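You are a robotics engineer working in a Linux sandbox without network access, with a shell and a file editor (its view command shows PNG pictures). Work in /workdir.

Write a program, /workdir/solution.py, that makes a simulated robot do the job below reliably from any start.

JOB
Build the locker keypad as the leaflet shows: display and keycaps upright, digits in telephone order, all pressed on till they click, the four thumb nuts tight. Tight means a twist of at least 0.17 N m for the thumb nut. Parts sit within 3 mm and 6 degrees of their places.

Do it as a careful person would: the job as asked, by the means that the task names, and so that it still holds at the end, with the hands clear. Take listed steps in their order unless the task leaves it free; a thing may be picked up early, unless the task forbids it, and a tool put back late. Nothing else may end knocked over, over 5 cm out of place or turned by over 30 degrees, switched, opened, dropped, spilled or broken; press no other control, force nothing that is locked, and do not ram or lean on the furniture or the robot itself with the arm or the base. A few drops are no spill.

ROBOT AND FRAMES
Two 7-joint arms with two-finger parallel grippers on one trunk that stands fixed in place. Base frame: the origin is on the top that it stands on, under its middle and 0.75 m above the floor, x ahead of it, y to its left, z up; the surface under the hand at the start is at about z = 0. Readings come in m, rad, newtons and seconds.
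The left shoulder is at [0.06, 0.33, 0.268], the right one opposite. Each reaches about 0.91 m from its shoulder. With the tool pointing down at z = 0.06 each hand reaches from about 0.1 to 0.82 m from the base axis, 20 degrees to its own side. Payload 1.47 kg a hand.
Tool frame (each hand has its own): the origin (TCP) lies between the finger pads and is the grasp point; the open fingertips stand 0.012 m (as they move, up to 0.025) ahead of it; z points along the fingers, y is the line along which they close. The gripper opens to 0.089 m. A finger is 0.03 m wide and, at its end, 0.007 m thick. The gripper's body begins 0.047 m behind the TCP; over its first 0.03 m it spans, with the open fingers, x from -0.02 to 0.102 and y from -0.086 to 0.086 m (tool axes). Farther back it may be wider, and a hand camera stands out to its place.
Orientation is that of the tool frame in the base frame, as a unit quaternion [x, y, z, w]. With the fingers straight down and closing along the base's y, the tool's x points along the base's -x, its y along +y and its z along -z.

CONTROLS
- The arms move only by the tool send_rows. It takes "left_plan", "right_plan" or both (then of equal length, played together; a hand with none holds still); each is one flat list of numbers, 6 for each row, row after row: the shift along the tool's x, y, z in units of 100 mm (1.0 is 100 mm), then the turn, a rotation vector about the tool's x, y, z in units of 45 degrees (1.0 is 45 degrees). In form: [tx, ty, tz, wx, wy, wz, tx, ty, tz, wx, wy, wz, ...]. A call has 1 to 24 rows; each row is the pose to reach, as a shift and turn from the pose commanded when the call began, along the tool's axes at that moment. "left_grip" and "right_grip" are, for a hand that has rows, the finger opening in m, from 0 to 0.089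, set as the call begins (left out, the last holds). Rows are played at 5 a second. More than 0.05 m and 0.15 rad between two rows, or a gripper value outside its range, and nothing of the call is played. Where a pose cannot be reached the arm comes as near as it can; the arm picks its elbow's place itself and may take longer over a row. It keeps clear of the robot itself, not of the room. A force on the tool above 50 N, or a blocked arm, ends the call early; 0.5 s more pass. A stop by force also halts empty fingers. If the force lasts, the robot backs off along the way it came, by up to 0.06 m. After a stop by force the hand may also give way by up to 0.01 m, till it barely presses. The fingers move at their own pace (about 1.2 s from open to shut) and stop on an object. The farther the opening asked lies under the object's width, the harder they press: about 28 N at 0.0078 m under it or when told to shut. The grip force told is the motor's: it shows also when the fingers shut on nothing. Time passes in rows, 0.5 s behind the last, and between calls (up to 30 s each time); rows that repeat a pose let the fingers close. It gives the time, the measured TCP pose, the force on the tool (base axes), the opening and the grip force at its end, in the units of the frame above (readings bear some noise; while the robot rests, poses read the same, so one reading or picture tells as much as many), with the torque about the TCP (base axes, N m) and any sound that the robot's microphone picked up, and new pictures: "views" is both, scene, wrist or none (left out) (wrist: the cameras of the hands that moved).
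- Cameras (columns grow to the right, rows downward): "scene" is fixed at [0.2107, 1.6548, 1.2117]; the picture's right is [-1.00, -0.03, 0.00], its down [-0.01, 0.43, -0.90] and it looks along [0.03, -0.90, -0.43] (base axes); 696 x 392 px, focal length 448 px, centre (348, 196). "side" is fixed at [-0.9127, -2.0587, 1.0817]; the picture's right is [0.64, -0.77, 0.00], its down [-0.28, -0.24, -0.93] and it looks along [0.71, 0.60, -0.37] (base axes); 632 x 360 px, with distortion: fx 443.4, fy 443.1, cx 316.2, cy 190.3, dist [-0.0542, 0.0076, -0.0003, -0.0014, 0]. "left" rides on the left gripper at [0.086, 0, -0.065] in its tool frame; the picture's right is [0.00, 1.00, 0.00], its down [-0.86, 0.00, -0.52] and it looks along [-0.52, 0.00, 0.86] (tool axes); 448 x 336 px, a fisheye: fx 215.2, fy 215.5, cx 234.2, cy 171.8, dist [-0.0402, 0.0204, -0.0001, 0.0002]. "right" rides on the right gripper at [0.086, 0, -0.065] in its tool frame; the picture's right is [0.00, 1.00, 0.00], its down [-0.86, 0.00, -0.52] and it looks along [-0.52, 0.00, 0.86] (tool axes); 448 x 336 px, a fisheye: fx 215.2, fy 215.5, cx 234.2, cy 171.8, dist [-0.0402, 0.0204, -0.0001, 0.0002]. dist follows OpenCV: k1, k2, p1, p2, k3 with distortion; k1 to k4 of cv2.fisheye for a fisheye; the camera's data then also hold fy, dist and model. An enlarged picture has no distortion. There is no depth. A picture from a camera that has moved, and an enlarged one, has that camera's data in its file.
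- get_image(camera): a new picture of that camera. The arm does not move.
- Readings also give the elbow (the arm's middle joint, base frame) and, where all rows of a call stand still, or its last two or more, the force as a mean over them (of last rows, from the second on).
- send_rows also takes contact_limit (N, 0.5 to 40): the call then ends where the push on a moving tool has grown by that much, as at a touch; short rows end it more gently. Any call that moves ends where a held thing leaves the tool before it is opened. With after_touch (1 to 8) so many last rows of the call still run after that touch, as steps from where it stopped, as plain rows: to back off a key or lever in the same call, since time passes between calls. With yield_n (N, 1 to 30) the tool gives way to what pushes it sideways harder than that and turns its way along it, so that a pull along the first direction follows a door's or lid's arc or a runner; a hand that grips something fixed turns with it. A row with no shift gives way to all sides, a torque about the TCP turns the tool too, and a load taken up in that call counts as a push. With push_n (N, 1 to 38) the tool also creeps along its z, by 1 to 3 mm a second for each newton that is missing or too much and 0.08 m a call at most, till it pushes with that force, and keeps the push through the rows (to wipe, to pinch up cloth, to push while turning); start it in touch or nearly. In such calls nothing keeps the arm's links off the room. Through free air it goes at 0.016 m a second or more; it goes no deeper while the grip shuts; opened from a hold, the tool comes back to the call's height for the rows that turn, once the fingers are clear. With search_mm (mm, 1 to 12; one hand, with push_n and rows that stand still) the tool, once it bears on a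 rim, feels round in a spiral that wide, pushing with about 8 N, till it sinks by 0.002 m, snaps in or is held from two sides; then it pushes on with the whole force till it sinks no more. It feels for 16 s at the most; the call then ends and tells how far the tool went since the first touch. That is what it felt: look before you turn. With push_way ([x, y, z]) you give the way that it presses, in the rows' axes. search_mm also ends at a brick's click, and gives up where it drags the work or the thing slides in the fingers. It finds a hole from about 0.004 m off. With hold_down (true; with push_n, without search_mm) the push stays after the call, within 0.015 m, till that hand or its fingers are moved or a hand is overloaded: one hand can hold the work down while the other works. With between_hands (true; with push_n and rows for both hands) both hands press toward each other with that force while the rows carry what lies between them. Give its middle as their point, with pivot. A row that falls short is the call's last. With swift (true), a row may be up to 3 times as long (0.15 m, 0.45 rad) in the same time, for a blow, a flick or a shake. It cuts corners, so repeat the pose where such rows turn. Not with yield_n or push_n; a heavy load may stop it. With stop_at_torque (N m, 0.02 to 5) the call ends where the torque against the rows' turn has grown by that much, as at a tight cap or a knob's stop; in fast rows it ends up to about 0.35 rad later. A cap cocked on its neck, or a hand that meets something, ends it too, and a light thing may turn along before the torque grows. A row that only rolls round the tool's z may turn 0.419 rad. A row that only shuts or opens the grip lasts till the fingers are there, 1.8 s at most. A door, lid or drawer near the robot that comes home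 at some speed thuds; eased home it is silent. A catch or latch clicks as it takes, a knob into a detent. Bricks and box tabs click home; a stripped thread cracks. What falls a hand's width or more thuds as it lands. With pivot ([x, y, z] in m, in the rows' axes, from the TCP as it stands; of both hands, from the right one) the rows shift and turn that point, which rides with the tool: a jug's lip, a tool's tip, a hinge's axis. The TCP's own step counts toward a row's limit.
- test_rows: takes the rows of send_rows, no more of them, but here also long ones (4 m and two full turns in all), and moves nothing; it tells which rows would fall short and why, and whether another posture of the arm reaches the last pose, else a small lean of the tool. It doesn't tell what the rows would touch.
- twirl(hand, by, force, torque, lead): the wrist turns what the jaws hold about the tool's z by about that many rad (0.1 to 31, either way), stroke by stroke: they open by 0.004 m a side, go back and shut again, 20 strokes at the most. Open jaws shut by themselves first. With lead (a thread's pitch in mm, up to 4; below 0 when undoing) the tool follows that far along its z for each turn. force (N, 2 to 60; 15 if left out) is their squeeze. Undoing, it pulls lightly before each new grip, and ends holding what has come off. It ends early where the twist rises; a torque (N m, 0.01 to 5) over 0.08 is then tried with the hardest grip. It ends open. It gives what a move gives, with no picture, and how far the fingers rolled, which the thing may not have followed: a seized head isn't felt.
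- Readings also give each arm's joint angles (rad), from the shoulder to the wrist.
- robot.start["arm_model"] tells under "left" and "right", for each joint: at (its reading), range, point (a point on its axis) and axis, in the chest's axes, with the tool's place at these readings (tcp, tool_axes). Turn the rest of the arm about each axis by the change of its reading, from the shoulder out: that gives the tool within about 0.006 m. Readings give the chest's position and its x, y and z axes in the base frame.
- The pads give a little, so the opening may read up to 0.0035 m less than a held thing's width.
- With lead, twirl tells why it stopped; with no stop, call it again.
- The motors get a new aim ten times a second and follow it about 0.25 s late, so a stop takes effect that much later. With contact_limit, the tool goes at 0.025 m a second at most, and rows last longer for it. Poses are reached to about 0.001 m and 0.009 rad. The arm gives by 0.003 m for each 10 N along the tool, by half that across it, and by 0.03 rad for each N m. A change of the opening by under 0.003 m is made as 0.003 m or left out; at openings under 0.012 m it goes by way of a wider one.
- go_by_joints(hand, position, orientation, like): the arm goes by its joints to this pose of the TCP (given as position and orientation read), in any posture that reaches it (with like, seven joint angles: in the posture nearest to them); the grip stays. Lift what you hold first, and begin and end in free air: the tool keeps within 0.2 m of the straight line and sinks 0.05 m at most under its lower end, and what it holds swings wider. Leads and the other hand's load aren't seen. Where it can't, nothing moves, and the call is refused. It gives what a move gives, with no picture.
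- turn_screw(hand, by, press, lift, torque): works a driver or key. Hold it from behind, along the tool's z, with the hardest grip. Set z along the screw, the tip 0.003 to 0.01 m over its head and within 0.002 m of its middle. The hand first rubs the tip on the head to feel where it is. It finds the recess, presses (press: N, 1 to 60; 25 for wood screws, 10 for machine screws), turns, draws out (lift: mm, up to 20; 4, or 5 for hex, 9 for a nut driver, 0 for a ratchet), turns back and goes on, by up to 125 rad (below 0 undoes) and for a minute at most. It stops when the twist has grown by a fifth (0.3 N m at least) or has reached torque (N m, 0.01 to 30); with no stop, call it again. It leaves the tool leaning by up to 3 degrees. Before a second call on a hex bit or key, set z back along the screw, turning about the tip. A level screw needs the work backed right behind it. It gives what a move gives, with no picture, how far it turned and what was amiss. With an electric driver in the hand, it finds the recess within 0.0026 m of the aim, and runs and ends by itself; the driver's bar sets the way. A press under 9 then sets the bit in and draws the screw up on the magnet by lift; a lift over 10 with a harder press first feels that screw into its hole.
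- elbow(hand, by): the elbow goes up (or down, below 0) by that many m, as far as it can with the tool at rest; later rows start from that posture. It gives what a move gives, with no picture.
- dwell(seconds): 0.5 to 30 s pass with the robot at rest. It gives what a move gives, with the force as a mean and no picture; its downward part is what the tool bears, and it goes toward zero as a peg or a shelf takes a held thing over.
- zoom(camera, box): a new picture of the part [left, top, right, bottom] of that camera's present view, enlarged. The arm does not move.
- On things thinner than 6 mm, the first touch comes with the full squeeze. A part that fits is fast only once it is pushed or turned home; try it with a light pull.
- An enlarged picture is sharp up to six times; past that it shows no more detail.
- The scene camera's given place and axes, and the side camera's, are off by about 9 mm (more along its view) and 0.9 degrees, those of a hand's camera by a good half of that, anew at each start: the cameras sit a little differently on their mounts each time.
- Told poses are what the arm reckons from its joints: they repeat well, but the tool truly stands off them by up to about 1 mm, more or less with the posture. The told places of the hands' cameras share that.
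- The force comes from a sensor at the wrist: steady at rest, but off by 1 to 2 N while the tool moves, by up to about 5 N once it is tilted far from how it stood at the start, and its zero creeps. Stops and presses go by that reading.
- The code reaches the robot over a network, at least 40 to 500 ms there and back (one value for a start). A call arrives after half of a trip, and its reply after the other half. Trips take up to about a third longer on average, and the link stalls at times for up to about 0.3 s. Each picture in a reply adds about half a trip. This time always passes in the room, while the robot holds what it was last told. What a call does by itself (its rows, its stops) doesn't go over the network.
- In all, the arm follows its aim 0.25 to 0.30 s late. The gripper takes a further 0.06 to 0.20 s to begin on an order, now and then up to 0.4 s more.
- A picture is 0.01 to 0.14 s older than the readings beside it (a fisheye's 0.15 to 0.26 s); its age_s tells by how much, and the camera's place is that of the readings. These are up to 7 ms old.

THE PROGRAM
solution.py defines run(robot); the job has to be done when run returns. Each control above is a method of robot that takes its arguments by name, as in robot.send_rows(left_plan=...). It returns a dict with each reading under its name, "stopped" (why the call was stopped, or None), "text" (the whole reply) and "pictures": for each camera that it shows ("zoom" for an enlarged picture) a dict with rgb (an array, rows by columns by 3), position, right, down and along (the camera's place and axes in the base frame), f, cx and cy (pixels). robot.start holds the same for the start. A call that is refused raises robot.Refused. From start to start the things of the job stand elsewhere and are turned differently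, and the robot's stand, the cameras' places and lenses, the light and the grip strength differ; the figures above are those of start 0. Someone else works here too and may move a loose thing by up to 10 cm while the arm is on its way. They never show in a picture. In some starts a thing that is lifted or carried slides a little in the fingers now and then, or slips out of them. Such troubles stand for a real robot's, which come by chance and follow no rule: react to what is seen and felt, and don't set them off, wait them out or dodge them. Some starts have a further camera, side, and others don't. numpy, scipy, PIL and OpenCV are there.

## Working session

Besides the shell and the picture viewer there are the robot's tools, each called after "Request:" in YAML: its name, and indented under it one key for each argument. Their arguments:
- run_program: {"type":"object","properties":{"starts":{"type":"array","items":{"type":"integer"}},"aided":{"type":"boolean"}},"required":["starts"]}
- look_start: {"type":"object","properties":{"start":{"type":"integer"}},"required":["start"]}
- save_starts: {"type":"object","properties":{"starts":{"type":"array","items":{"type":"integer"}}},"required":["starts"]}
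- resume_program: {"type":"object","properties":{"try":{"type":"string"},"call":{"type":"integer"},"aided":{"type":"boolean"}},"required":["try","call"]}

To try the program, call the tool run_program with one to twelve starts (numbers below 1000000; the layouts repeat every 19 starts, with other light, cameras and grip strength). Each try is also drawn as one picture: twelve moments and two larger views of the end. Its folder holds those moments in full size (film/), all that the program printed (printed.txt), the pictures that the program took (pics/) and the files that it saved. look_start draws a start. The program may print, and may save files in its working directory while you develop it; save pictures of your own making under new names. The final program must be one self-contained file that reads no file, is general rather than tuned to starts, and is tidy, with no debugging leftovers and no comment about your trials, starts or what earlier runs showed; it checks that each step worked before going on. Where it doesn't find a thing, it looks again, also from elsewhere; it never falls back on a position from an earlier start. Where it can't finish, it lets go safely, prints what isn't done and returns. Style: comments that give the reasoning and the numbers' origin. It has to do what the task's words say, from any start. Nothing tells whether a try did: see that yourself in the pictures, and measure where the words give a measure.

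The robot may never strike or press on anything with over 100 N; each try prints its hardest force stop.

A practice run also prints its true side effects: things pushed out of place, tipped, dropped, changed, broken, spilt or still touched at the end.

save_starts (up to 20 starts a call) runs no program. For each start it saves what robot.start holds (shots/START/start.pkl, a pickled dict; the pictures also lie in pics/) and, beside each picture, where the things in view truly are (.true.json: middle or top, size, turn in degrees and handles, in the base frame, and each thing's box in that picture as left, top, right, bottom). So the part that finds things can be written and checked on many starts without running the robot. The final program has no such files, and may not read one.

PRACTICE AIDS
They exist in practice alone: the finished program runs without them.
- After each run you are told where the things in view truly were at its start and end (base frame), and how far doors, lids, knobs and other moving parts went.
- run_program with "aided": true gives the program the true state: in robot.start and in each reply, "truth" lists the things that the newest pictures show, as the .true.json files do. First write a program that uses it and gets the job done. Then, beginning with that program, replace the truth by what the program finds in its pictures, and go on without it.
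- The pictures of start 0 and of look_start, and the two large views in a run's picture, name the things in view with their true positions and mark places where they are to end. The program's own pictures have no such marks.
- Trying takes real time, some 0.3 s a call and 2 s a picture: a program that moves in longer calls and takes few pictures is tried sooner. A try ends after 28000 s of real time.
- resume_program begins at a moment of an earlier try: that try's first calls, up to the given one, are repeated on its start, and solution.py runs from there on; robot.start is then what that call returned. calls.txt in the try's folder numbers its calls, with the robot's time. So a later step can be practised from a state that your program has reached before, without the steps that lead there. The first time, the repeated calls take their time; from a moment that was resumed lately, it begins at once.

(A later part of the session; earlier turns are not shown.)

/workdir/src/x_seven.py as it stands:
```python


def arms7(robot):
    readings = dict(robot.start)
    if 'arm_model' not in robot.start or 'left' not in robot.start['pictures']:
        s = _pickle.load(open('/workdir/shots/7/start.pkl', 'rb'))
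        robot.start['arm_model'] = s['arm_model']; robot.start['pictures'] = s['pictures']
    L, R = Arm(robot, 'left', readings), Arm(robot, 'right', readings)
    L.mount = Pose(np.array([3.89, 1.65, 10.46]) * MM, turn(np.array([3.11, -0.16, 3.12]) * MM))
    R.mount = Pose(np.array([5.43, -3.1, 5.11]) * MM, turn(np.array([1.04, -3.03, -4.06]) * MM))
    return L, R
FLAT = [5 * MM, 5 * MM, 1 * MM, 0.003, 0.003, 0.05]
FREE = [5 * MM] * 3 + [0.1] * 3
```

Request:
run_program:
  starts: [7]

```text
start 7: the program ran to its end; ended at 53 s after 39 calls; force stops 0; side effects: none; picture: runs/009_start7/film.png
truly, at the start (base frame, m): grey keypad housing middle [0.37, -0.02, 0.032], turned -90.0 degrees; green circuit board middle [0.36, -0.21, 0.025], turned -90.0 degrees; front plate middle [0.37, 0.215, 0.035], turned -90.0 degrees; display middle [0.404, 0.376, 0.021], turned 80.0 degrees; thumb nut middle [0.301, 0.403, 0.02], turned -160.0 degrees; thumb nut middle [0.322, 0.349, 0.02], turned 109.0 degrees; thumb nut middle [0.162, 0.221, 0.008], turned -110.0 degrees; thumb nut middle [0.175, 0.354, 0.008], turned -17.0 degrees; one keycap middle [0.489, -0.361, 0.02], turned -79.0 degrees; two keycap middle [0.179, -0.377, 0.008], turned 95.0 degrees; three keycap middle [0.422, -0.489, 0.008], turned 154.0 degrees; four keycap middle [0.207, -0.44, 0.02], turned -169.0 degrees; five keycap middle [0.414, -0.325, 0.02], turned -113.0 degrees; six keycap middle [0.307, -0.335, 0.02], turned 162.0 degrees; seven keycap middle [0.207, -0.32, 0.02], turned -127.0 degrees; eight keycap middle [0.566, -0.325, 0.02], turned -151.0 degrees
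truly, at the end (base frame, m): grey keypad housing middle [0.37, -0.02, 0.032], turned -90.0 degrees; green circuit board middle [0.362, -0.02, 0.037], turned -90.0 degrees; front plate middle [0.37, 0.215, 0.035], turned -90.0 degrees; display middle [0.404, 0.376, 0.021], turned 80.0 degrees; thumb nut middle [0.301, 0.403, 0.02], turned -160.0 degrees; thumb nut middle [0.322, 0.349, 0.02], turned 109.0 degrees; thumb nut middle [0.162, 0.221, 0.008], turned -110.0 degrees; thumb nut middle [0.175, 0.354, 0.008], turned -17.0 degrees; one keycap middle [0.489, -0.361, 0.02], turned -79.0 degrees; two keycap middle [0.179, -0.377, 0.008], turned 95.0 degrees; three keycap middle [0.422, -0.489, 0.008], turned 154.0 degrees; four keycap middle [0.207, -0.44, 0.02], turned -169.0 degrees; five keycap middle [0.414, -0.325, 0.02], turned -113.0 degrees; six keycap middle [0.307, -0.335, 0.02], turned 162.0 degrees; seven keycap middle [0.207, -0.32, 0.02], turned -127.0 degrees; eight keycap middle [0.566, -0.325, 0.02], turned -151.0 degrees
settle [ 0.3  0.3 40.3] [ 0.   -0.23  0.23]
settle [ 0.3  0.3 40.3] [ 0.   -0.23  0.23]
settle [-0.7 -0.3 40.5] [-0.    0.23 -0.34]
settle [ 0.5  0.5 39.4] [-0.11 -0.23  0.23]
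step 0.1 [-0.1 -0.1  0. ]
step 0.1 [0. 0. 0.]
step 0.2 [0. 0. 0.]
step -0.2 [0. 0. 0.]
step 0.3 [0. 0. 0.]
step -0.3 [0. 0. 0.]
(360.47 -210.73 14.66 | yaw -0.00 lean -0.05 0.12) 0.9575163398692811
down t 26.6 right [ 356.8 -210.9   40.6] F [0.2, 0.2, 0.2] M [-0.02, 0.02, 0.0] open 0.0304 gf 0.0  
grip t 28.1 right [ 356.5 -211.    40.8] F [0.18, 0.1, 0.37] M [0.02, -0.02, 0.02] open 0.0161 gf 28.4  
grip t 29.4 right [ 356.5 -211.    40.7] F [0.25, -0.1, 0.6] M [0.11, -0.2, 0.01] open 0.0161 gf 27.7  
lifted t 32.6 right [ 356.5 -210.6   92.1] F [0.27, -0.04, -1.65] M [0.03, 0.05, 0.0] open 0.0161 gf 27.9  
in hand (360.42 -210.54 66.05 | yaw -0.00 lean -0.50 0.24) (360.42 -211.69 66.19 | yaw -0.03 lean -0.59 0.41) 0.9849624060150376
in hand (362.12 -22.32 50.58 | yaw 0.09 lean 0.22 0.41) (362.43 -22.16 50.70 | yaw 0.02 lean 0.24 0.41) 0.9463087248322147
(361.99 -20.92 12.23 | yaw 0.06 lean -0.00 0.07) 1.0
down t 46.6 right [358.2 -19.7  52.6] F [0.3, 0.1, -1.4] M [0.0, 0.01, -0.01] open 0.0161 gf 28.0 STOP stopped in row 20 (right hand): the force on the tool changed by as much as was asked; the 
(362.48 -20.30 26.81 | yaw 0.13 lean 0.12 0.29)
rest t 48.0 right [358.  -19.9  52.5] F [0.08, 0.03, -0.39] M [-0.03, -0.01, 0.01] open 0.0161 gf 28.2  
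open t 49.3 right [358.  -19.9  52.5] F [0.09, 0.03, 0.03] M [0.0, -0.01, -0.01] open 0.0297 gf 0.0  
(-0.53 -0.01 13.71 | yaw 0.16 lean -0.21 0.12) 0.9531914893617022 1.0
```

```bash
cd /workdir && ls -la && cat mk.sh && wc -l src/*.py && cat src/a_base.py src/b_parts.py
```

```text
total 112
drwxr-xr-x  8 agent agent  4096 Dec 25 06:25 .
drwxr-xr-x 22 root  root   4096 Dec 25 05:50 ..
-rw-r--r--  1 agent agent   196 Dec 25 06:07 calL7.pkl
-rw-r--r--  1 agent agent   212 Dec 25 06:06 calR7.pkl
-rw-r--r--  1 agent agent  2628 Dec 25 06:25 exp.py
-rw-r--r--  1 agent agent  1394 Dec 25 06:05 g1.py
-rw-r--r--  1 agent agent  2729 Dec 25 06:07 g2.py
-rw-r--r--  1 agent agent   945 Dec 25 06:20 g3.py
-rw-r--r--  1 agent agent  1199 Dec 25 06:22 g4.py
-rw-r--r--  1 agent agent  3305 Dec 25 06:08 lib0.py
-rwxr-xr-x  1 agent agent   162 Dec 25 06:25 mk.sh
-rw-r--r--  1 agent agent   845 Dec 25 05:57 mont.py
drwxr-xr-x  2 agent agent  4096 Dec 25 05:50 pics
drwxr-xr-x 10 agent agent  4096 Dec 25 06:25 runs
drwxr-xr-x 21 agent agent  4096 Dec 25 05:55 shots
-rw-r--r--  1 agent agent 26129 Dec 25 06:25 solution.py
drwxr-xr-x  2 agent agent  4096 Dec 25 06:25 src
drwxr-xr-x  3 agent agent  4096 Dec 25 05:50 start0
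-rw-r--r--  1 agent agent   671 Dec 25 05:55 tr.py
drwxr-xr-x  2 agent agent  4096 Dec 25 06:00 v
-rw-r--r--  1 agent agent  5916 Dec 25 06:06 vis.py
#!/bin/bash
cd /workdir; cat src/[a-w]_*.py src/x_dbg.py src/x_seven.py ${1:-exp.py} > solution.py; python3 -c "import ast;ast.parse(open('solution.py').read())"
  128 src/a_base.py
   86 src/b_parts.py
  102 src/c_vision.py
  141 src/d_arm.py
   31 src/x_dbg.py
   13 src/x_seven.py
  501 total
import itertools
import re

import cv2
import numpy as np
from scipy import ndimage
from scipy.optimize import least_squares
from scipy.spatial.transform import Rotation

MM = 1e-3
DEG = np.pi / 180
X, Y, Z = np.eye(3)


class Trouble(Exception):
    """A step has failed in a way that calls for a new look and a new attempt."""


# ---------------------------------------------------------------- geometry

def unit(v):
    return v / np.maximum(np.linalg.norm(v, axis=-1, keepdims=True), 1e-12)


def turn(rotvec):
    return Rotation.from_rotvec(np.asarray(rotvec, float)).as_matrix()


def rotvec(matrix):
    return Rotation.from_matrix(matrix).as_rotvec()


def wrap(angle):
    return (angle + np.pi) % (2 * np.pi) - np.pi


def swing(a, b):
    """The shortest turn that takes the unit vector a to b, as a rotation vector."""
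    axis = np.cross(a, b)
    return unit(axis) * np.arctan2(np.linalg.norm(axis), a @ b)


class Pose:
    """A place p and an orientation R; a @ b chains two poses."""

    def __init__(self, p=(0, 0, 0), R=np.eye(3)):
        self.p, self.R = np.array(p, float), np.array(R, float)

    def __matmul__(self, other):
        return Pose(self.apply(other.p), self.R @ other.R)

    def apply(self, points):
        return np.asarray(points, float) @ self.R.T + self.p

    def inverse(self):
        return Pose(-self.R.T @ self.p, self.R.T)

    def shifted(self, by):
        return Pose(self.p + by, self.R)

    @property
    def yaw(self):
        return np.arctan2(self.R[1, 0] - self.R[0, 1], self.R[0, 0] + self.R[1, 1])

    @property
    def tilt(self):
        return np.arccos(np.clip(self.R[2, 2], -1, 1))


def flat(x, y, z, yaw=0.0):
    return Pose((x, y, z), turn(yaw * Z))


def gap(a, b):
    """Distance and angle between two poses."""
    return np.linalg.norm(a.p - b.p), np.linalg.norm(rotvec(a.R.T @ b.R))


FINGERS_DOWN = np.diag([-1.0, 1.0, -1.0])


def down(yaw, lean=0.0):
    """Tool orientation with the fingers down. At yaw 0 the camera is on the -x side;
    a positive lean turns about the closing line and lowers the camera."""
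    return turn(yaw * Z) @ turn(-lean * Y) @ FINGERS_DOWN


def lean_and_yaw(R):
    """Splits a tool orientation into a turn off the vertical and a yaw as in down()."""
    lean = swing(-Z, R[:, 2])
    return lean, Pose(R=turn(-lean) @ R @ FINGERS_DOWN).yaw


class Box:
    """A solid block, given by two opposite corners in the frame of a pose."""

    def __init__(self, low, high, pose=Pose()):
        self.low, self.high, self.pose = np.minimum(low, high), np.maximum(low, high), pose

    def moved(self, pose):
        return Box(self.low, self.high, pose @ self.pose)

    def distance(self, points):
        """How far the points are from the block; negative inside."""
        q = (points - self.pose.p) @ self.pose.R
        d = np.maximum(self.low - q, q - self.high)
        return np.linalg.norm(np.maximum(d, 0), axis=-1) + np.minimum(d.max(-1), 0)

    def hides(self, points, eye, shrink=0.4 * MM):
        """Which points the block covers as seen from the eye (slab test)."""
        q = (points - self.pose.p) @ self.pose.R
        d = (eye - points) @ self.pose.R
        d = np.where(abs(d) < 1e-9, 1e-9, d)
        a, b = (self.low + shrink - q) / d, (self.high - shrink - q) / d
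        enter, leave = np.minimum(a, b).max(-1), np.maximum(a, b).min(-1)
        return (leave > np.maximum(enter, 0)) & (enter < 1)

    def skin(self, step):
        """Points on the block's surface, no more than step apart."""
        axes = [np.linspace(a, b, int(np.ceil((b - a) / step)) + 1) for a, b in zip(self.low, self.high)]
        q = np.stack(np.meshgrid(*axes), -1).reshape(-1, 3)
        return self.pose.apply(q[(np.isclose(q, self.low) | np.isclose(q, self.high)).any(1)])


def block(x, y, z):
    """A Box from three ranges in mm."""
    low, high = np.array([x, y, z], float).T * MM
    return Box(low, high)


# ---------------------------------------------------------------- the parts
# Sizes are in mm, as measured on the parts with the hand cameras. Each part's x points to
# the top of the keypad, its y to the left and its z out of its face.

def line(a, b, count, margin=0.15):
    """Points along an edge, each with the edge's direction."""
    a, b = np.array(a, float) * MM, np.array(b, float) * MM
    along = np.linspace(margin, 1 - margin, count)[:, None]
    return np.c_[a + along * (b - a), np.tile(unit(b - a), (count, 1))]


def outline(corners, z, step, margin=0.15):
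    ends = zip(corners, corners[1:] + corners[:1])
    return np.vstack([line((*a, z), (*b, z), max(2, round(np.hypot(*np.subtract(a, b)) / step)), margin)
                      for a, b in ends])


def rectangle(x, y, z, half_x, half_y, step, margin=0.15):
    return outline([(x + half_x, y - half_y), (x + half_x, y + half_y),
                    (x - half_x, y + half_y), (x - half_x, y - half_y)], z, step, margin)


def circle(x, y, z, radius, count):
    a = np.arange(count) * 2 * np.pi / count
    return np.c_[np.c_[x + radius * np.cos(a), y + radius * np.sin(a), np.full(count, z)] * MM,
                 -np.sin(a), np.cos(a), np.zeros(count)]


class Shape:
    """What the camera should see of a part: sharp edges, thin bright lines, and the blocks
    that hide them and that the hand has to keep clear of."""

    def __init__(self, name, edges, solids, lines=()):
        self.name, self.solids = name, solids
        self.points = np.vstack([*edges, *lines])
        self.thin = np.arange(len(self.points)) >= sum(map(len, edges))

    def seen_from(self, eye):
        """Edge points and directions in the part's frame, and which are thin lines."""
        shown = ~hidden(self.points[:, :3], eye, self.solids)
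        return self.points[shown], self.thin[shown]


def hidden(points, eye, solids):
    covered = np.zeros(points.shape[:-1], bool)
    for solid in solids:
        covered |= solid.hides(points, eye)
    return covered


KEY_ORDER = "123456789C0K"  # K is the green OK key
KEY_PLACES = [(40 - 44 * row, 44 - 44 * column) for row in range(4) for column in range(3)]
STUD_PLACES = [(137, 66), (137, -66), (-137, 66), (-137, -66)]
CORNERS = [(1, 1), (1, -1), (-1, 1), (-1, -1)]

# The housing's origin is the middle of its underside.
HOUSING = Shape(
    "housing",
    [rectangle(0, 0, 26, 149.7, 84.7, 8, 0.03), rectangle(0, 0, 26, 124, 72, 8, 0.03),
     outline([(22.5, -7.1), (22.5, 7.1), (45, 7.1), (45, 20.3), (67.8, 0), (45, -20.3), (45, -7.1)], 6.3, 2.5),
     *[rectangle(x, 0, 11.7, 4.8, 59.6, 12) for x in (-90, 0, 90)]],
    [block((-150, 150), (72 * s, 85 * s), (0, 26)) for s in (1, -1)]
    + [block((124 * s, 150 * s), (-85, 85), (0, 26)) for s in (1, -1)]
    + [block((-150, 150), (-85, 85), (0, 6)), block((150, 166), (-9, 9), (4, 22))]
    + [block((x - 3, x + 3), (y - 3, y + 3), (26, 41)) for x, y in STUD_PLACES])

# The board's origin is the middle of its upper face.
BOARD = Shape(
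    "circuit board",
    [rectangle(0, 0, 0, 120, 68, 7, 0.03), rectangle(102, 0, 7, 3.9, 20, 5),
     *[rectangle(x, y, 23.7, 2.9, 2.9, 3, 0.33) for x, y in KEY_PLACES],
     *[rectangle(x, y, 10, 7.75, 7.75, 7, 0.3) for x, y in KEY_PLACES]],
    [block((-120, 120), (-68, 68), (-2, 0)), block((98, 106), (-20, 20), (0, 7))]
    + [block((x - 8, x + 8), (y - 8, y + 8), (0, 10)) for x, y in KEY_PLACES]
    + [block((x - 3, x + 3), (y - 3, y + 3), (10, 24)) for x, y in KEY_PLACES],
    [rectangle(94.1, 0, 0, 21.1, 45.9, 8), *[rectangle(x, y, 0, 10.4, 10.4, 7, 0.25) for x, y in KEY_PLACES]])

# The plate's origin is the middle of its upper face; a flange stands on each long side.
PLATE = Shape(
    "front plate",
    [rectangle(0, 0, 0, 149.8, 84.7, 8, 0.03), rectangle(94, 0, 0, 22.7, 47.6, 6),
     *[rectangle(x, y, 0, 9.1, 9.1, 6, 0.25) for x, y in KEY_PLACES],
     *[circle(x, y, 0, 3.3, 8) for x, y in STUD_PLACES]],
    [block((-150, 150), (-85, 85), (-2.5, 0))] + [block((-85, 85), (82.5 * s, 85 * s), (0, 27.5)) for s in (1, -1)])
```

```bash
cd /workdir && cat src/c_vision.py src/d_arm.py
```

```text
# ---------------------------------------------------------------- pictures

class View:
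    """An enlarged (distortion-free) picture with the camera's corrected pose."""

    def __init__(self, picture, mount, tool, opening):
        self.rgb = picture["rgb"]
        self.image = self.rgb.astype(np.float32)
        self.f = picture["f"]
        self.centre = np.array([picture["cx"], picture["cy"]]) - 0.5  # told from the pixels' corner
        axes = np.c_[picture["right"], picture["down"], picture["along"]]
        self.told = Pose(picture["position"], Rotation.from_matrix(axes).as_matrix())
        self.camera = self.told @ mount
        self.tool, self.opening = tool, opening
        self.fingers = [solid.moved(tool) for solid in gripper(opening, camera=False)]

    def project(self, points):
        q = (points - self.camera.p) @ self.camera.R
        return self.centre + self.f * q[..., :2] / np.maximum(q[..., 2:], 1e-3)

    def ray(self, pixel):
        return unit(self.camera.R @ np.r_[(pixel - self.centre) / self.f, 1])

    def inside(self, pixels, margin=3):
        return ((pixels > margin) & (pixels < len(self.image) - 1 - margin)).all(-1)

    def sample(self, pixels, image=None):
        pixels = pixels.astype(np.float32)
        return cv2.remap(self.image if image is None else image, pixels[..., 0], pixels[..., 1],
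                         cv2.INTER_CUBIC, borderMode=cv2.BORDER_REPLICATE)


def find_edges(view, points, directions, thin, reach):
    """Looks across each expected edge for the real one, up to reach pixels away.
    Gives the found pixels, the edges' normals and their contrast (0 where none was found)."""
    at = view.project(points)
    along = unit(view.project(points + 0.1 * MM * directions) - at)
    normal = np.c_[-along[:, 1], along[:, 0]]
    steps = np.arange(-reach - 2, reach + 2.01, 0.25)
    across = at[:, None] + steps[:, None] * normal[:, None]
    profile = sum(view.sample(across + side * along[:, None]) for side in (-1.2, 0, 1.2)) / 3
    # Grey levels per pixel: the colour's slope for an edge, the brightness's bend for a line.
    response = 4 * np.linalg.norm(ndimage.gaussian_filter1d(profile, 3, axis=1, order=1), axis=2)
    response[thin] = -32 * ndimage.gaussian_filter1d(profile[thin].mean(2), 3, axis=1, order=2)
    before, here, after = response[:, :-2], response[:, 1:-1], response[:, 2:]
    peaks = (here >= before) & (here > after) & (abs(steps[1:-1]) <= reach) & (here > 2)
    merit = peaks * np.sqrt(abs(here)) * np.exp(-(steps[1:-1] / reach) ** 2)
    best = np.arange(len(at)), merit.argmax(1)
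    a, b, c = before[best], here[best], after[best]
    offset = steps[1:-1][best[1]] + np.clip(0.125 * (a - c) / np.minimum(a - 2 * b + c, -1e-6), -0.25, 0.25)
    return at + offset[:, None] * normal, normal, np.where(merit[best] > 0, b, 0)


def visible_edges(shape, pose, view, blockers):
    """The shape's edge points that this view shows, in the base frame."""
    edges, thin = shape.seen_from(pose.inverse().apply(view.camera.p))
    points, directions = pose.apply(edges[:, :3]), edges[:, 3:] @ pose.R.T
    shown = view.inside(view.project(points)) & ~hidden(points, view.camera.p, [*blockers, *view.fingers])
    return points[shown], directions[shown], thin[shown]


def fit(shape, pose, views, reaches, freedom, axes=np.eye(3), blockers=(), prior=None):
    """Moves a pose till the shape's edges lie on those in the views (Gauss-Newton, with
    the edges sought anew within each of the shrinking reaches, in pixels).

    freedom tells how far (m, rad, along and about the axes) the pose may be off the prior.
    Gives the pose and the share of the visible edge points that were found on their place.
    """
    prior = prior or pose
    stiffness = np.kron(np.eye(2), axes.T) / np.array(freedom)[:, None]
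    share = 0.0
    for reach in reaches:
        matches, expected = [], 0
        for view in views:
            points, directions, thin = visible_edges(shape, pose, view, blockers)
            expected += len(points)
            if len(points):
                pixels, normals, contrast = find_edges(view, points, directions, thin, reach)
                ok = contrast > 0
                matches.append((view, pose.inverse().apply(points[ok]), pixels[ok], normals[ok], contrast[ok]))
        if sum(len(match[1]) for match in matches) < 8:
            return pose, 0.0
        for _ in range(4):
            rows = [stiffness]
            errors = [stiffness @ np.r_[pose.p - prior.p, rotvec(pose.R @ prior.R.T)]]
            on_place = 0
            for view, local, pixels, normals, contrast in matches:
                points = pose.apply(local)
                q = (points - view.camera.p) @ view.camera.R
                error = ((view.project(points) - pixels) * normals).sum(1)
                slope = np.c_[normals, -(normals * q[:, :2]).sum(1) / q[:, 2]] * view.f / q[:, 2:] @ view.camera.R.T
                # Cauchy weights; faint edges count less, and neighbours share their errors.
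                weight = 0.5 * np.sqrt(np.minimum(contrast / 10, 1) / (1 + (error / (0.3 * reach)) ** 2))
                rows.append(np.c_[slope, np.cross(points - pose.p, slope)] * weight[:, None])
                errors.append(error * weight)
                on_place += (abs(error) < 0.6 + 0.25 * MM * view.f / q[:, 2]).sum()
            step = np.linalg.lstsq(np.vstack(rows), -np.concatenate(errors), rcond=None)[0]
            pose = Pose(pose.p + step[:3], turn(step[3:]) @ pose.R)
        share = on_place / max(expected, 20)
    return pose, share


# ---------------------------------------------------------------- the arms

CAMERA = Pose((0.086, 0, -0.065), turn(-np.arctan2(0.5165, 0.8563) * Y) @ turn(90 * DEG * Z))
FULLY_OPEN = 0.089


def tip_length(opening):
    """How far the fingertips stand ahead of the TCP; the linkage draws them back as it opens."""
    return np.interp(opening, [0, 0.028, 0.04, 0.06, 0.089], [0.0248, 0.0246, 0.0237, 0.0206, 0.012])


def gripper(opening, camera=True):
    """The hand as blocks in the tool frame: per side the pad, its backing and two steps of
    the linkage; then the body, and the camera with its bracket and counterweight."""
    h, t = opening / 2 / MM, tip_length(opening) / MM
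    solids = [block((-24, 34), (-54, 54), (-150, -46))]
    for s in (1, -1):
        solids += [block((-15, 15), (s * h, s * (h + 7)), (t - 52, t)),
                   block((-9, 9), (s * h, s * (h + 14)), (t - 40, t - 9)),
                   block((-14, 14), (s * h, s * (h + 28)), (t - 56, t - 36)),
                   block((-14, 14), (s * h, s * min(h + 52, 86)), (-80, t - 56))]
    if camera:
        solids += [block((72, 110), (-16, 16), (-102, -57)), block((-56, 75), (-19, 19), (-132, -77)),
                   block((-42, 42), (-52, 52), (-260, -150))]
    return solids


class Arm:
    """One arm with its camera. All moves are given in the base frame and sent relative to
    the measured pose, so that repeating a move corrects what is left of its error."""

    def __init__(self, robot, name, readings):
        self.robot, self.name, self.readings = robot, name, readings
        self.side = 1 if name == "left" else -1
        chest = Pose(readings["chest position"], np.array(readings["chest axes"]).T)
        self.shoulder = chest.apply(robot.start["arm_model"][name]["point"][0])
        self.lens = robot.start["pictures"][name]
        self.mount = Pose()

    def read(self, what):
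        return self.readings[f"{self.name}_{what}"]

    @property
    def pose(self):
        return Pose(self.read("position"), Rotation.from_quat(self.read("orientation")).as_matrix())

    @property
    def opening(self):
        return self.read("opening")

    def call(self, control, **arguments):
        reply = getattr(self.robot, control)(**arguments)
        self.readings.update(reply)
        return reply

    def rows(self, poses):
        back = self.pose.inverse()
        steps = [back @ pose for pose in poses]
        return [float(v) for step in steps for v in np.r_[step.p / 0.1, rotvec(step.R) / (45 * DEG)]]

    def play(self, poses, grip=None, **options):
        if grip is not None:
            options[f"{self.name}_grip"] = float(grip)
        return self.call("send_rows", **{f"{self.name}_plan": self.rows(poses)}, **options)

    def twist(self, pose):
        """The last joint's angle at this pose with the elbow upright, give or take full turns."""
        offset = pose.p - self.shoulder
        return wrap(self.side * (lean_and_yaw(pose.R)[1] - np.arctan2(offset[1], offset[0])) - np.pi)

    def route(self, goals, stride=0.04, stride_angle=0.13):
        """Rows through the goals: straight lines that bend round the arm's own column, with
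        the yaw turning the way that keeps the last joint inside its +-175 degrees."""
        here, poses = self.pose, []
        joint = self.read("joint angles")[6]
        twist = joint + wrap(self.twist(here) - joint)
        for goal in goals:
            # The elbow can swing to lend the joint some 0.3 rad, which spares a full turn.
            new_twist = twist + wrap(self.twist(goal) - twist)
            if abs(new_twist) > np.pi + 0.3:
                new_twist = wrap(new_twist)
            (lean, yaw), (new_lean, new_yaw) = lean_and_yaw(here.R), lean_and_yaw(goal.R)
            a, b = (here.p - self.shoulder)[:2], (goal.p - self.shoulder)[:2]
            rough = self.side * (new_twist - twist) + np.arctan2(b[1], b[0]) - np.arctan2(a[1], a[0])
            spin = rough + wrap(new_yaw - yaw - rough)
            s = np.linspace(0, 1, 50)
            path = here.p + s[:, None] * (goal.p - here.p)
            offsets = (path - self.shoulder)[:, :2]
            least = np.interp(s, [0, 0.3, 0.7, 1], np.minimum(0.26, np.linalg.norm([a, a, b, b], axis=1)))
            path[:, :2] += unit(offsets) * np.maximum(least - np.linalg.norm(offsets, axis=1), 0)[:, None]
            length = 49 * np.linalg.norm(np.diff(path, axis=0), axis=1).max()
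            angle = np.hypot(spin, np.linalg.norm(new_lean - lean)) + 0.5 * abs(spin) * np.linalg.norm(new_lean - lean)
            count = max(1, int(np.ceil(max(length / stride, angle / stride_angle))))
            for f in np.arange(1, count + 1) / count:
                poses.append(Pose([np.interp(f, s, axis) for axis in path.T],
                                  turn(lean + f * (new_lean - lean)) @ down(yaw + f * spin)))
            here, twist = goal, new_twist
        return poses

    def move(self, *goals, grip=None, stride=0.04, stride_angle=0.13):
        """Goes through the goals in free air."""
        poses = self.route(goals, stride, stride_angle)
        for first in range(0, len(poses), 24):
            reply = self.play(poses[first:first + 24], grip)
            if reply["stopped"]:
                raise Trouble(f"the {self.name} arm was {reply['stopped']}")
            if gap(self.pose, poses[first:first + 24][-1])[0] > 0.012:
                raise Trouble(f"the {self.name} arm fell short of its aim")

    def settle(self, goal, within=0.15 * MM, tries=5):
        """Corrects the pose till it is right; a single move leaves up to 1 mm."""
        for _ in range(tries):
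            off, angle = gap(self.pose, goal)
            if off < within and angle < 0.004:
                break
            self.move(goal)

    def grip(self, opening):
        return self.play([self.pose], grip=opening)

    def look(self, target, half):
        """An enlarged picture that spans half (m) to each side of the target."""
        camera = self.pose @ CAMERA @ self.mount
        q = camera.inverse().apply(target)
        off_axis = np.arctan2(np.hypot(*q[:2]), q[2])
        bend = 1 + sum(k * off_axis ** (2 * i + 2) for i, k in enumerate(self.lens["dist"]))
        middle = [self.lens["cx"], self.lens["cy"]] + self.lens["f"] * off_axis * bend * unit(q[:2])
        size = np.array(self.lens["rgb"].shape[1::-1])
        reach = np.clip(self.lens["f"] * np.arctan2(half, np.linalg.norm(q)), 24, size[1] / 2)
        middle = np.clip(middle, reach, size - reach)
        reply = self.robot.zoom(camera=self.name, box=[round(v) for v in np.r_[middle - reach, middle + reach]])
        return View(reply["pictures"]["zoom"], self.mount, self.pose, self.opening)

    def aimed(self, target, distance, yaw, slant, ahead=12 * DEG):
        """The tool pose from which the camera sees the target this far away and slant off the
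        vertical. The line of sight runs 12 degrees off the tool's z, midway between the
        picture's upper edge and the fingers."""
        R = down(yaw, slant - ahead)
        return Pose(target - R @ (distance * np.array([-np.sin(ahead), 0, np.cos(ahead)]) + CAMERA.p), R)
```

```bash
cd /workdir && cat src/x_dbg.py src/x_seven.py exp.py mont.py tr.py
```

```text
import pickle as _pickle
np.set_printoptions(suppress=True, linewidth=170, precision=2)
def ps(pose):
    lean = np.degrees(swing(Z, pose.R[:, 2]))
    return '(%.2f %.2f %.2f | yaw %.2f lean %.2f %.2f)' % (*(pose.p * 1000), np.degrees(pose.yaw), lean[0], lean[1])
def st(arm, reply, tag=''):
    extra = {k: v for k, v in reply.items() if not k.startswith(('left_', 'right_', 'chest', 'head', 'left j', 'right j', 'stopped in')) and k not in ('t', 'text', 'stopped', 'pictures', 'truth')}
    n = arm.name
    print(tag, 't', reply['t'], n, np.array(reply[n + '_position']) * 1000, 'F', reply.get(n + '_mean force', reply[n + '_wrist_force']), 'M', reply[n + '_moment'], 'open', reply[n + '_opening'], 'gf', reply[n + '_grip_force'], 'STOP ' + reply['stopped'][:90] if reply['stopped'] else '', extra or '')
_n = [0]
def overlay(view, items, tag='', scale=2):
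    im = cv2.resize(view.rgb[:, :, ::-1], None, fx=scale, fy=scale, interpolation=cv2.INTER_CUBIC)
    for k, (shape, pose) in enumerate(items):
        pts = visible_edges(shape, pose, view, ())[0]
        for u in view.project(pts):
            cv2.circle(im, tuple(np.round(((u + .5) * scale - .5) * 16).astype(int)), 18, [(0, 0, 255), (255, 0, 255), (0, 255, 255)][k % 3], -1, cv2.LINE_AA, 4)
    cv2.putText(im, tag, (4, im.shape[0] - 6), 0, 0.6, (0, 255, 255), 1)
    return im
def save(view, items, tag=''):
    _n[0] += 1
    cv2.imwrite('o%03d_%s.jpg' % (_n[0], tag), overlay(view, items, tag))
    dump(view, 'v%03d_%s.pkl' % (_n[0], tag))
def dump(view, name):
    _pickle.dump(dict(rgb=view.rgb, f=view.f, centre=view.centre, told=(view.told.p, view.told.R), camera=(view.camera.p, view.camera.R), tool=(view.tool.p, view.tool.R), opening=view.opening), open(name, 'wb'))
def load(name):
    d = _pickle.load(open(name, 'rb'))
    told, cam = Pose(*d['told']), Pose(*d['camera'])
    pic = dict(rgb=d['rgb'], f=d['f'], cx=d['centre'][0] + .5, cy=d['centre'][1] + .5, position=told.p, right=told.R[:, 0], down=told.R[:, 1], along=told.R[:, 2])
    return View(pic, told.inverse() @ cam, Pose(*d['tool']), d['opening'])


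def arms7(robot):
    readings = dict(robot.start)
    if 'arm_model' not in robot.start or 'left' not in robot.start['pictures']:
        s = _pickle.load(open('/workdir/shots/7/start.pkl', 'rb'))
        robot.start['arm_model'] = s['arm_model']; robot.start['pictures'] = s['pictures']
    L, R = Arm(robot, 'left', readings), Arm(robot, 'right', readings)
    L.mount = Pose(np.array([3.89, 1.65, 10.46]) * MM, turn(np.array([3.11, -0.16, 3.12]) * MM))
    R.mount = Pose(np.array([5.43, -3.1, 5.11]) * MM, turn(np.array([1.04, -3.03, -4.06]) * MM))
    return L, R
FLAT = [5 * MM, 5 * MM, 1 * MM, 0.003, 0.003, 0.05]
FREE = [5 * MM] * 3 + [0.1] * 3


def run(robot):
    L, R = arms7(robot)
    L.move(Pose((0.3, 0.45, 0.3), down(60 * DEG)))
    board = flat(0.36, -0.211, 0.0145); housing = flat(0.362, -0.0215, 0.0125)
    R.move(Pose((0.36, -0.21, 0.12), down(-90 * DEG)), grip=0.03)
    g = Pose(board.apply([-4 * MM, 0, 0.0248 + 0.002]), down(-180 * DEG))
    R.move(g.shifted(0.04 * Z))
    for k in range(4):
        R.move(g.shifted(0.04 * Z)); print('settle', (R.pose.p - g.p) * 1000, np.degrees(rotvec(R.pose.R @ g.R.T)))
    for d in (0.1, 0.1, 0.2, -0.2, 0.3, -0.3):
        p = R.pose; R.move(p.shifted(d * MM * (X + Y))); print('step', d, (R.pose.p - p.p) * 1000)
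    v = R.look(board.apply([0.06, 0, 0]), 0.08)
    board, s = fit(BOARD, board, [v], (6, 4, 2, 1.5), FLAT); print(ps(board), s); save(v, [(BOARD, board)], 'board')
    g = Pose(board.apply([-4 * MM, 0, 0.0248 + 0.002]), down(board.yaw - 180 * DEG))
    R.settle(g.shifted(0.03 * Z))
    st(R, R.play(R.route([g], 0.004), contact_limit=5), 'down')
    st(R, R.grip(0.005), 'grip'); st(R, R.play([R.pose] * 3), 'grip')
    held = R.pose.inverse() @ board
    R.move(g.shifted(0.05 * Z), stride=0.01); st(R, R.play([R.pose] * 3), 'lifted')
    v = R.look(R.pose.apply([0.04, 0, 0.025]), 0.08)
    b, s = fit(BOARD, R.pose @ held, [v], (6, 4, 2, 1.5), FREE); print('in hand', ps(R.pose @ held), ps(b), s); save(v, [(BOARD, b)], 'held')
    held = R.pose.inverse() @ b
    seat = housing @ Pose((0, 0, 0.014))
    R.move(seat.shifted(0.045 * Z) @ held.inverse(), stride=0.02)
    R.move(seat.shifted(0.025 * Z) @ held.inverse(), stride=0.02)
    v = R.look(R.pose.apply([0.05, 0, 0.025]), 0.14)
    b, s = fit(BOARD, R.pose @ held, [v], (6, 4, 2, 1.5), FREE); print('in hand', ps(R.pose @ held), ps(b), s)
    housing, s = fit(HOUSING, housing, [v], (4, 3, 2, 1.5), FLAT, blockers=[x.moved(b) for x in BOARD.solids]); print(ps(housing), s)
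    save(v, [(BOARD, b), (HOUSING, housing)], 'over')
    held = R.pose.inverse() @ b; seat = housing @ Pose((0, 0, 0.014))
    R.settle(seat.shifted(0.016 * Z) @ held.inverse())
    st(R, R.play(R.route([seat.shifted(-0.003 * Z) @ held.inverse()], 0.001), contact_limit=5), 'down'); print(ps(R.pose @ held))
    st(R, R.play([R.pose] * 3), 'rest')
    st(R, R.grip(0.03), 'open')
    R.move(R.pose.shifted(0.06 * Z))
    R.move(R.aimed(seat.p, 0.28, -150 * DEG, 10 * DEG)); v = R.look(seat.p, 0.17)
    b, s = fit(BOARD, seat, [v], (6, 4, 2, 1.5), FREE)
    housing, s2 = fit(HOUSING, housing, [v], (4, 3, 2, 1.5), FREE, blockers=[x.moved(b) for x in BOARD.solids]); print(ps(housing.inverse() @ b), s, s2)
    save(v, [(BOARD, b), (HOUSING, housing)], 'after')
import sys,cv2,numpy as np
def mont(files,out,cols=3,rot=False,scale=1.0):
    ims=[cv2.imread(f) if isinstance(f,str) else f for f in files]
    if rot: ims=[cv2.rotate(i,cv2.ROTATE_180) for i in ims]
    if scale!=1: ims=[cv2.resize(i,None,fx=scale,fy=scale,interpolation=cv2.INTER_AREA if scale<1 else cv2.INTER_CUBIC) for i in ims]
    h=max(i.shape[0] for i in ims);w=max(i.shape[1] for i in ims)
    rows=(len(ims)+cols-1)//cols
    M=np.zeros((rows*h,cols*w,3),np.uint8)
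    for k,i in enumerate(ims):
        M[k//cols*h:k//cols*h+i.shape[0],k%cols*w:k%cols*w+i.shape[1]]=i
        if isinstance(files[k],str): cv2.putText(M,files[k].split('/')[-1][:-4],(k%cols*w+2,k//cols*h+12),0,0.4,(0,255,255),1)
    cv2.imwrite(out,M)
if __name__=='__main__':
    mont(sys.argv[5:],sys.argv[1],int(sys.argv[2]),int(sys.argv[3]),float(sys.argv[4]))
import json,sys,glob,pickle
for s in range(19):
    th={}
    for f in sorted(glob.glob(f'shots/{s}/pics/*.true.json')):
        for t in json.load(open(f))['things']:
            th[(t['name'],tuple(t['centre']))]=t
    d=pickle.load(open(f'shots/{s}/start.pkl','rb'))
    print('==',s,d['left_position'],d['right_position'],d['chest position'],list(d['pictures']), [ (d['pictures'][c]['f'],d['pictures'][c]['rgb'].shape) for c in ('left','right')])
    for t in th.values():
        print('   %-22s'%t['name'],t['centre'],t['size'],t['yaw'],t['tilt'],t['foot_top_z'],{k:v for k,v in t.items() if k not in('name','centre','size','yaw','tilt','foot_top_z','box')} or '')
```

View /workdir/start0/pics/000_scene.png

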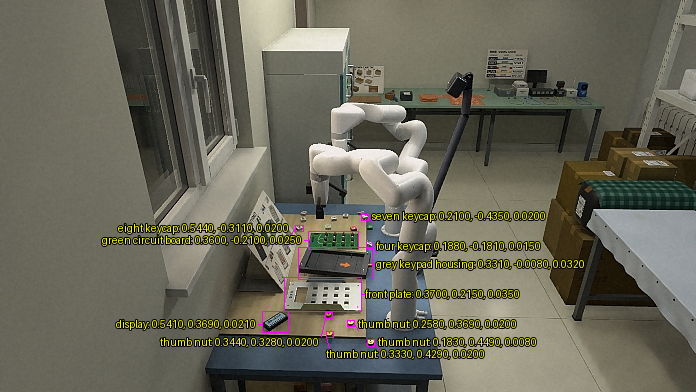

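```bash
cd /workdir && cat runs/009_start7/printed.txt | tail -40; cat runs/009_start7/calls.txt | tail -12; python3 tr.py | sed -n '/== 7 /,/== 8 /p'; ls runs/009_start7 runs/004_start7 v
```

```text
settle [ 0.3  0.3 40.3] [ 0.   -0.23  0.23]
settle [ 0.3  0.3 40.3] [ 0.   -0.23  0.23]
settle [-0.7 -0.3 40.5] [-0.    0.23 -0.34]
settle [ 0.5  0.5 39.4] [-0.11 -0.23  0.23]
step 0.1 [-0.1 -0.1  0. ]
step 0.1 [0. 0. 0.]
step 0.2 [0. 0. 0.]
step -0.2 [0. 0. 0.]
step 0.3 [0. 0. 0.]
step -0.3 [0. 0. 0.]
(360.47 -210.73 14.66 | yaw -0.00 lean -0.05 0.12) 0.9575163398692811
down t 26.6 right [ 356.8 -210.9   40.6] F [0.2, 0.2, 0.2] M [-0.02, 0.02, 0.0] open 0.0304 gf 0.0  
grip t 28.1 right [ 356.5 -211.    40.8] F [0.18, 0.1, 0.37] M [0.02, -0.02, 0.02] open 0.0161 gf 28.4  
grip t 29.4 right [ 356.5 -211.    40.7] F [0.25, -0.1, 0.6] M [0.11, -0.2, 0.01] open 0.0161 gf 27.7  
lifted t 32.6 right [ 356.5 -210.6   92.1] F [0.27, -0.04, -1.65] M [0.03, 0.05, 0.0] open 0.0161 gf 27.9  
in hand (360.42 -210.54 66.05 | yaw -0.00 lean -0.50 0.24) (360.42 -211.69 66.19 | yaw -0.03 lean -0.59 0.41) 0.9849624060150376
in hand (362.12 -22.32 50.58 | yaw 0.09 lean 0.22 0.41) (362.43 -22.16 50.70 | yaw 0.02 lean 0.24 0.41) 0.9463087248322147
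(361.99 -20.92 12.23 | yaw 0.06 lean -0.00 0.07) 1.0
down t 46.6 right [358.2 -19.7  52.6] F [0.3, 0.1, -1.4] M [0.0, 0.01, -0.01] open 0.0161 gf 28.0 STOP stopped in row 20 (right hand): the force on the tool changed by as much as was asked; the 
(362.48 -20.30 26.81 | yaw 0.13 lean 0.12 0.29)
rest t 48.0 right [358.  -19.9  52.5] F [0.08, 0.03, -0.39] M [-0.03, -0.01, 0.01] open 0.0161 gf 28.2  
open t 49.3 right [358.  -19.9  52.5] F [0.09, 0.03, 0.03] M [0.0, -0.01, -0.01] open 0.0297 gf 0.0  
(-0.53 -0.01 13.71 | yaw 0.16 lean -0.21 0.12) 0.9531914893617022 1.0
28 37.1 s zoom
29 38.2 s send_rows
30 39.1 s send_rows
31 40.1 s send_rows
32 41.0 s send_rows
33 42.0 s send_rows
34 46.6 s send_rows
35 48.0 s send_rows
36 49.3 s send_rows
37 50.4 s send_rows
38 52.2 s send_rows
39 52.4 s zoom
== 7 [0.3852, 0.0717, 0.3018] [0.4001, -0.3386, 0.3009] [-0.0, 0.0001, 0.268] ['scene', 'right', 'left', 'side'] [(215.2, (336, 448, 3)), (215.2, (336, 448, 3))]
   grey keypad housing    [0.37, -0.02, 0.032] [0.17, 0.316, 0.04] -90.0 0 [0.012, 0.052] 
   green circuit board    [0.36, -0.21, 0.025] [0.136, 0.24, 0.026] -90.0 0 [0.012, 0.038] 
   front plate            [0.37, 0.215, 0.035] [0.17, 0.3, 0.03] -90.0 0 [0.02, 0.05] 
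   display                [0.404, 0.376, 0.021] [0.09, 0.04, 0.018] 80.0 0 [0.012, 0.03] 
   thumb nut              [0.301, 0.403, 0.02] [0.025, 0.024, 0.015] -160.0 0 [0.012, 0.027] 
   thumb nut              [0.322, 0.349, 0.02] [0.025, 0.024, 0.015] 109.0 0 [0.012, 0.027] 
   thumb nut              [0.162, 0.221, 0.008] [0.025, 0.024, 0.015] -110.0 0 [0.0, 0.015] 
   thumb nut              [0.175, 0.354, 0.008] [0.025, 0.024, 0.015] -17.0 0 [0.0, 0.015] 
   one keycap             [0.489, -0.361, 0.02] [0.028, 0.028, 0.017] -79.0 0 [0.012, 0.029] 
   two keycap             [0.179, -0.377, 0.008] [0.028, 0.028, 0.017] 95.0 0 [0.0, 0.017] 
   three keycap           [0.422, -0.489, 0.008] [0.028, 0.028, 0.017] 154.0 0 [0.0, 0.017] 
   four keycap            [0.207, -0.44, 0.02] [0.028, 0.028, 0.017] -169.0 0 [0.012, 0.029] 
   five keycap            [0.414, -0.325, 0.02] [0.028, 0.028, 0.017] -113.0 0 [0.012, 0.029] 
   six keycap             [0.307, -0.335, 0.02] [0.028, 0.028, 0.017] 162.0 0 [0.012, 0.029] 
   seven keycap           [0.207, -0.32, 0.02] [0.028, 0.028, 0.017] -127.0 0 [0.012, 0.029] 
   eight keycap           [0.566, -0.325, 0.02] [0.028, 0.028, 0.017] -151.0 0 [0.012, 0.029] 
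== 8 [0.3757, 0.2699, 0.3307] [0.4911, -0.1023, 0.261] [-0.0, 0.0002, 0.2678] ['scene', 'right', 'left', 'side'] [(215.2, (336, 448, 3)), (215.2, (336, 448, 3))]
runs/004_start7:
calls.txt
film
film.png
pics
printed.txt
shots.pkl
solution.py

runs/009_start7:
calls.txt
film
film.png
o001_board.jpg
o002_held.jpg
o003_over.jpg
o004_after.jpg
pics
printed.txt
solution.py
v001_board.pkl
v002_held.pkl
v003_over.pkl
v004_after.pkl

v:
a.png
b.png
c.png
left.png
right.png
```

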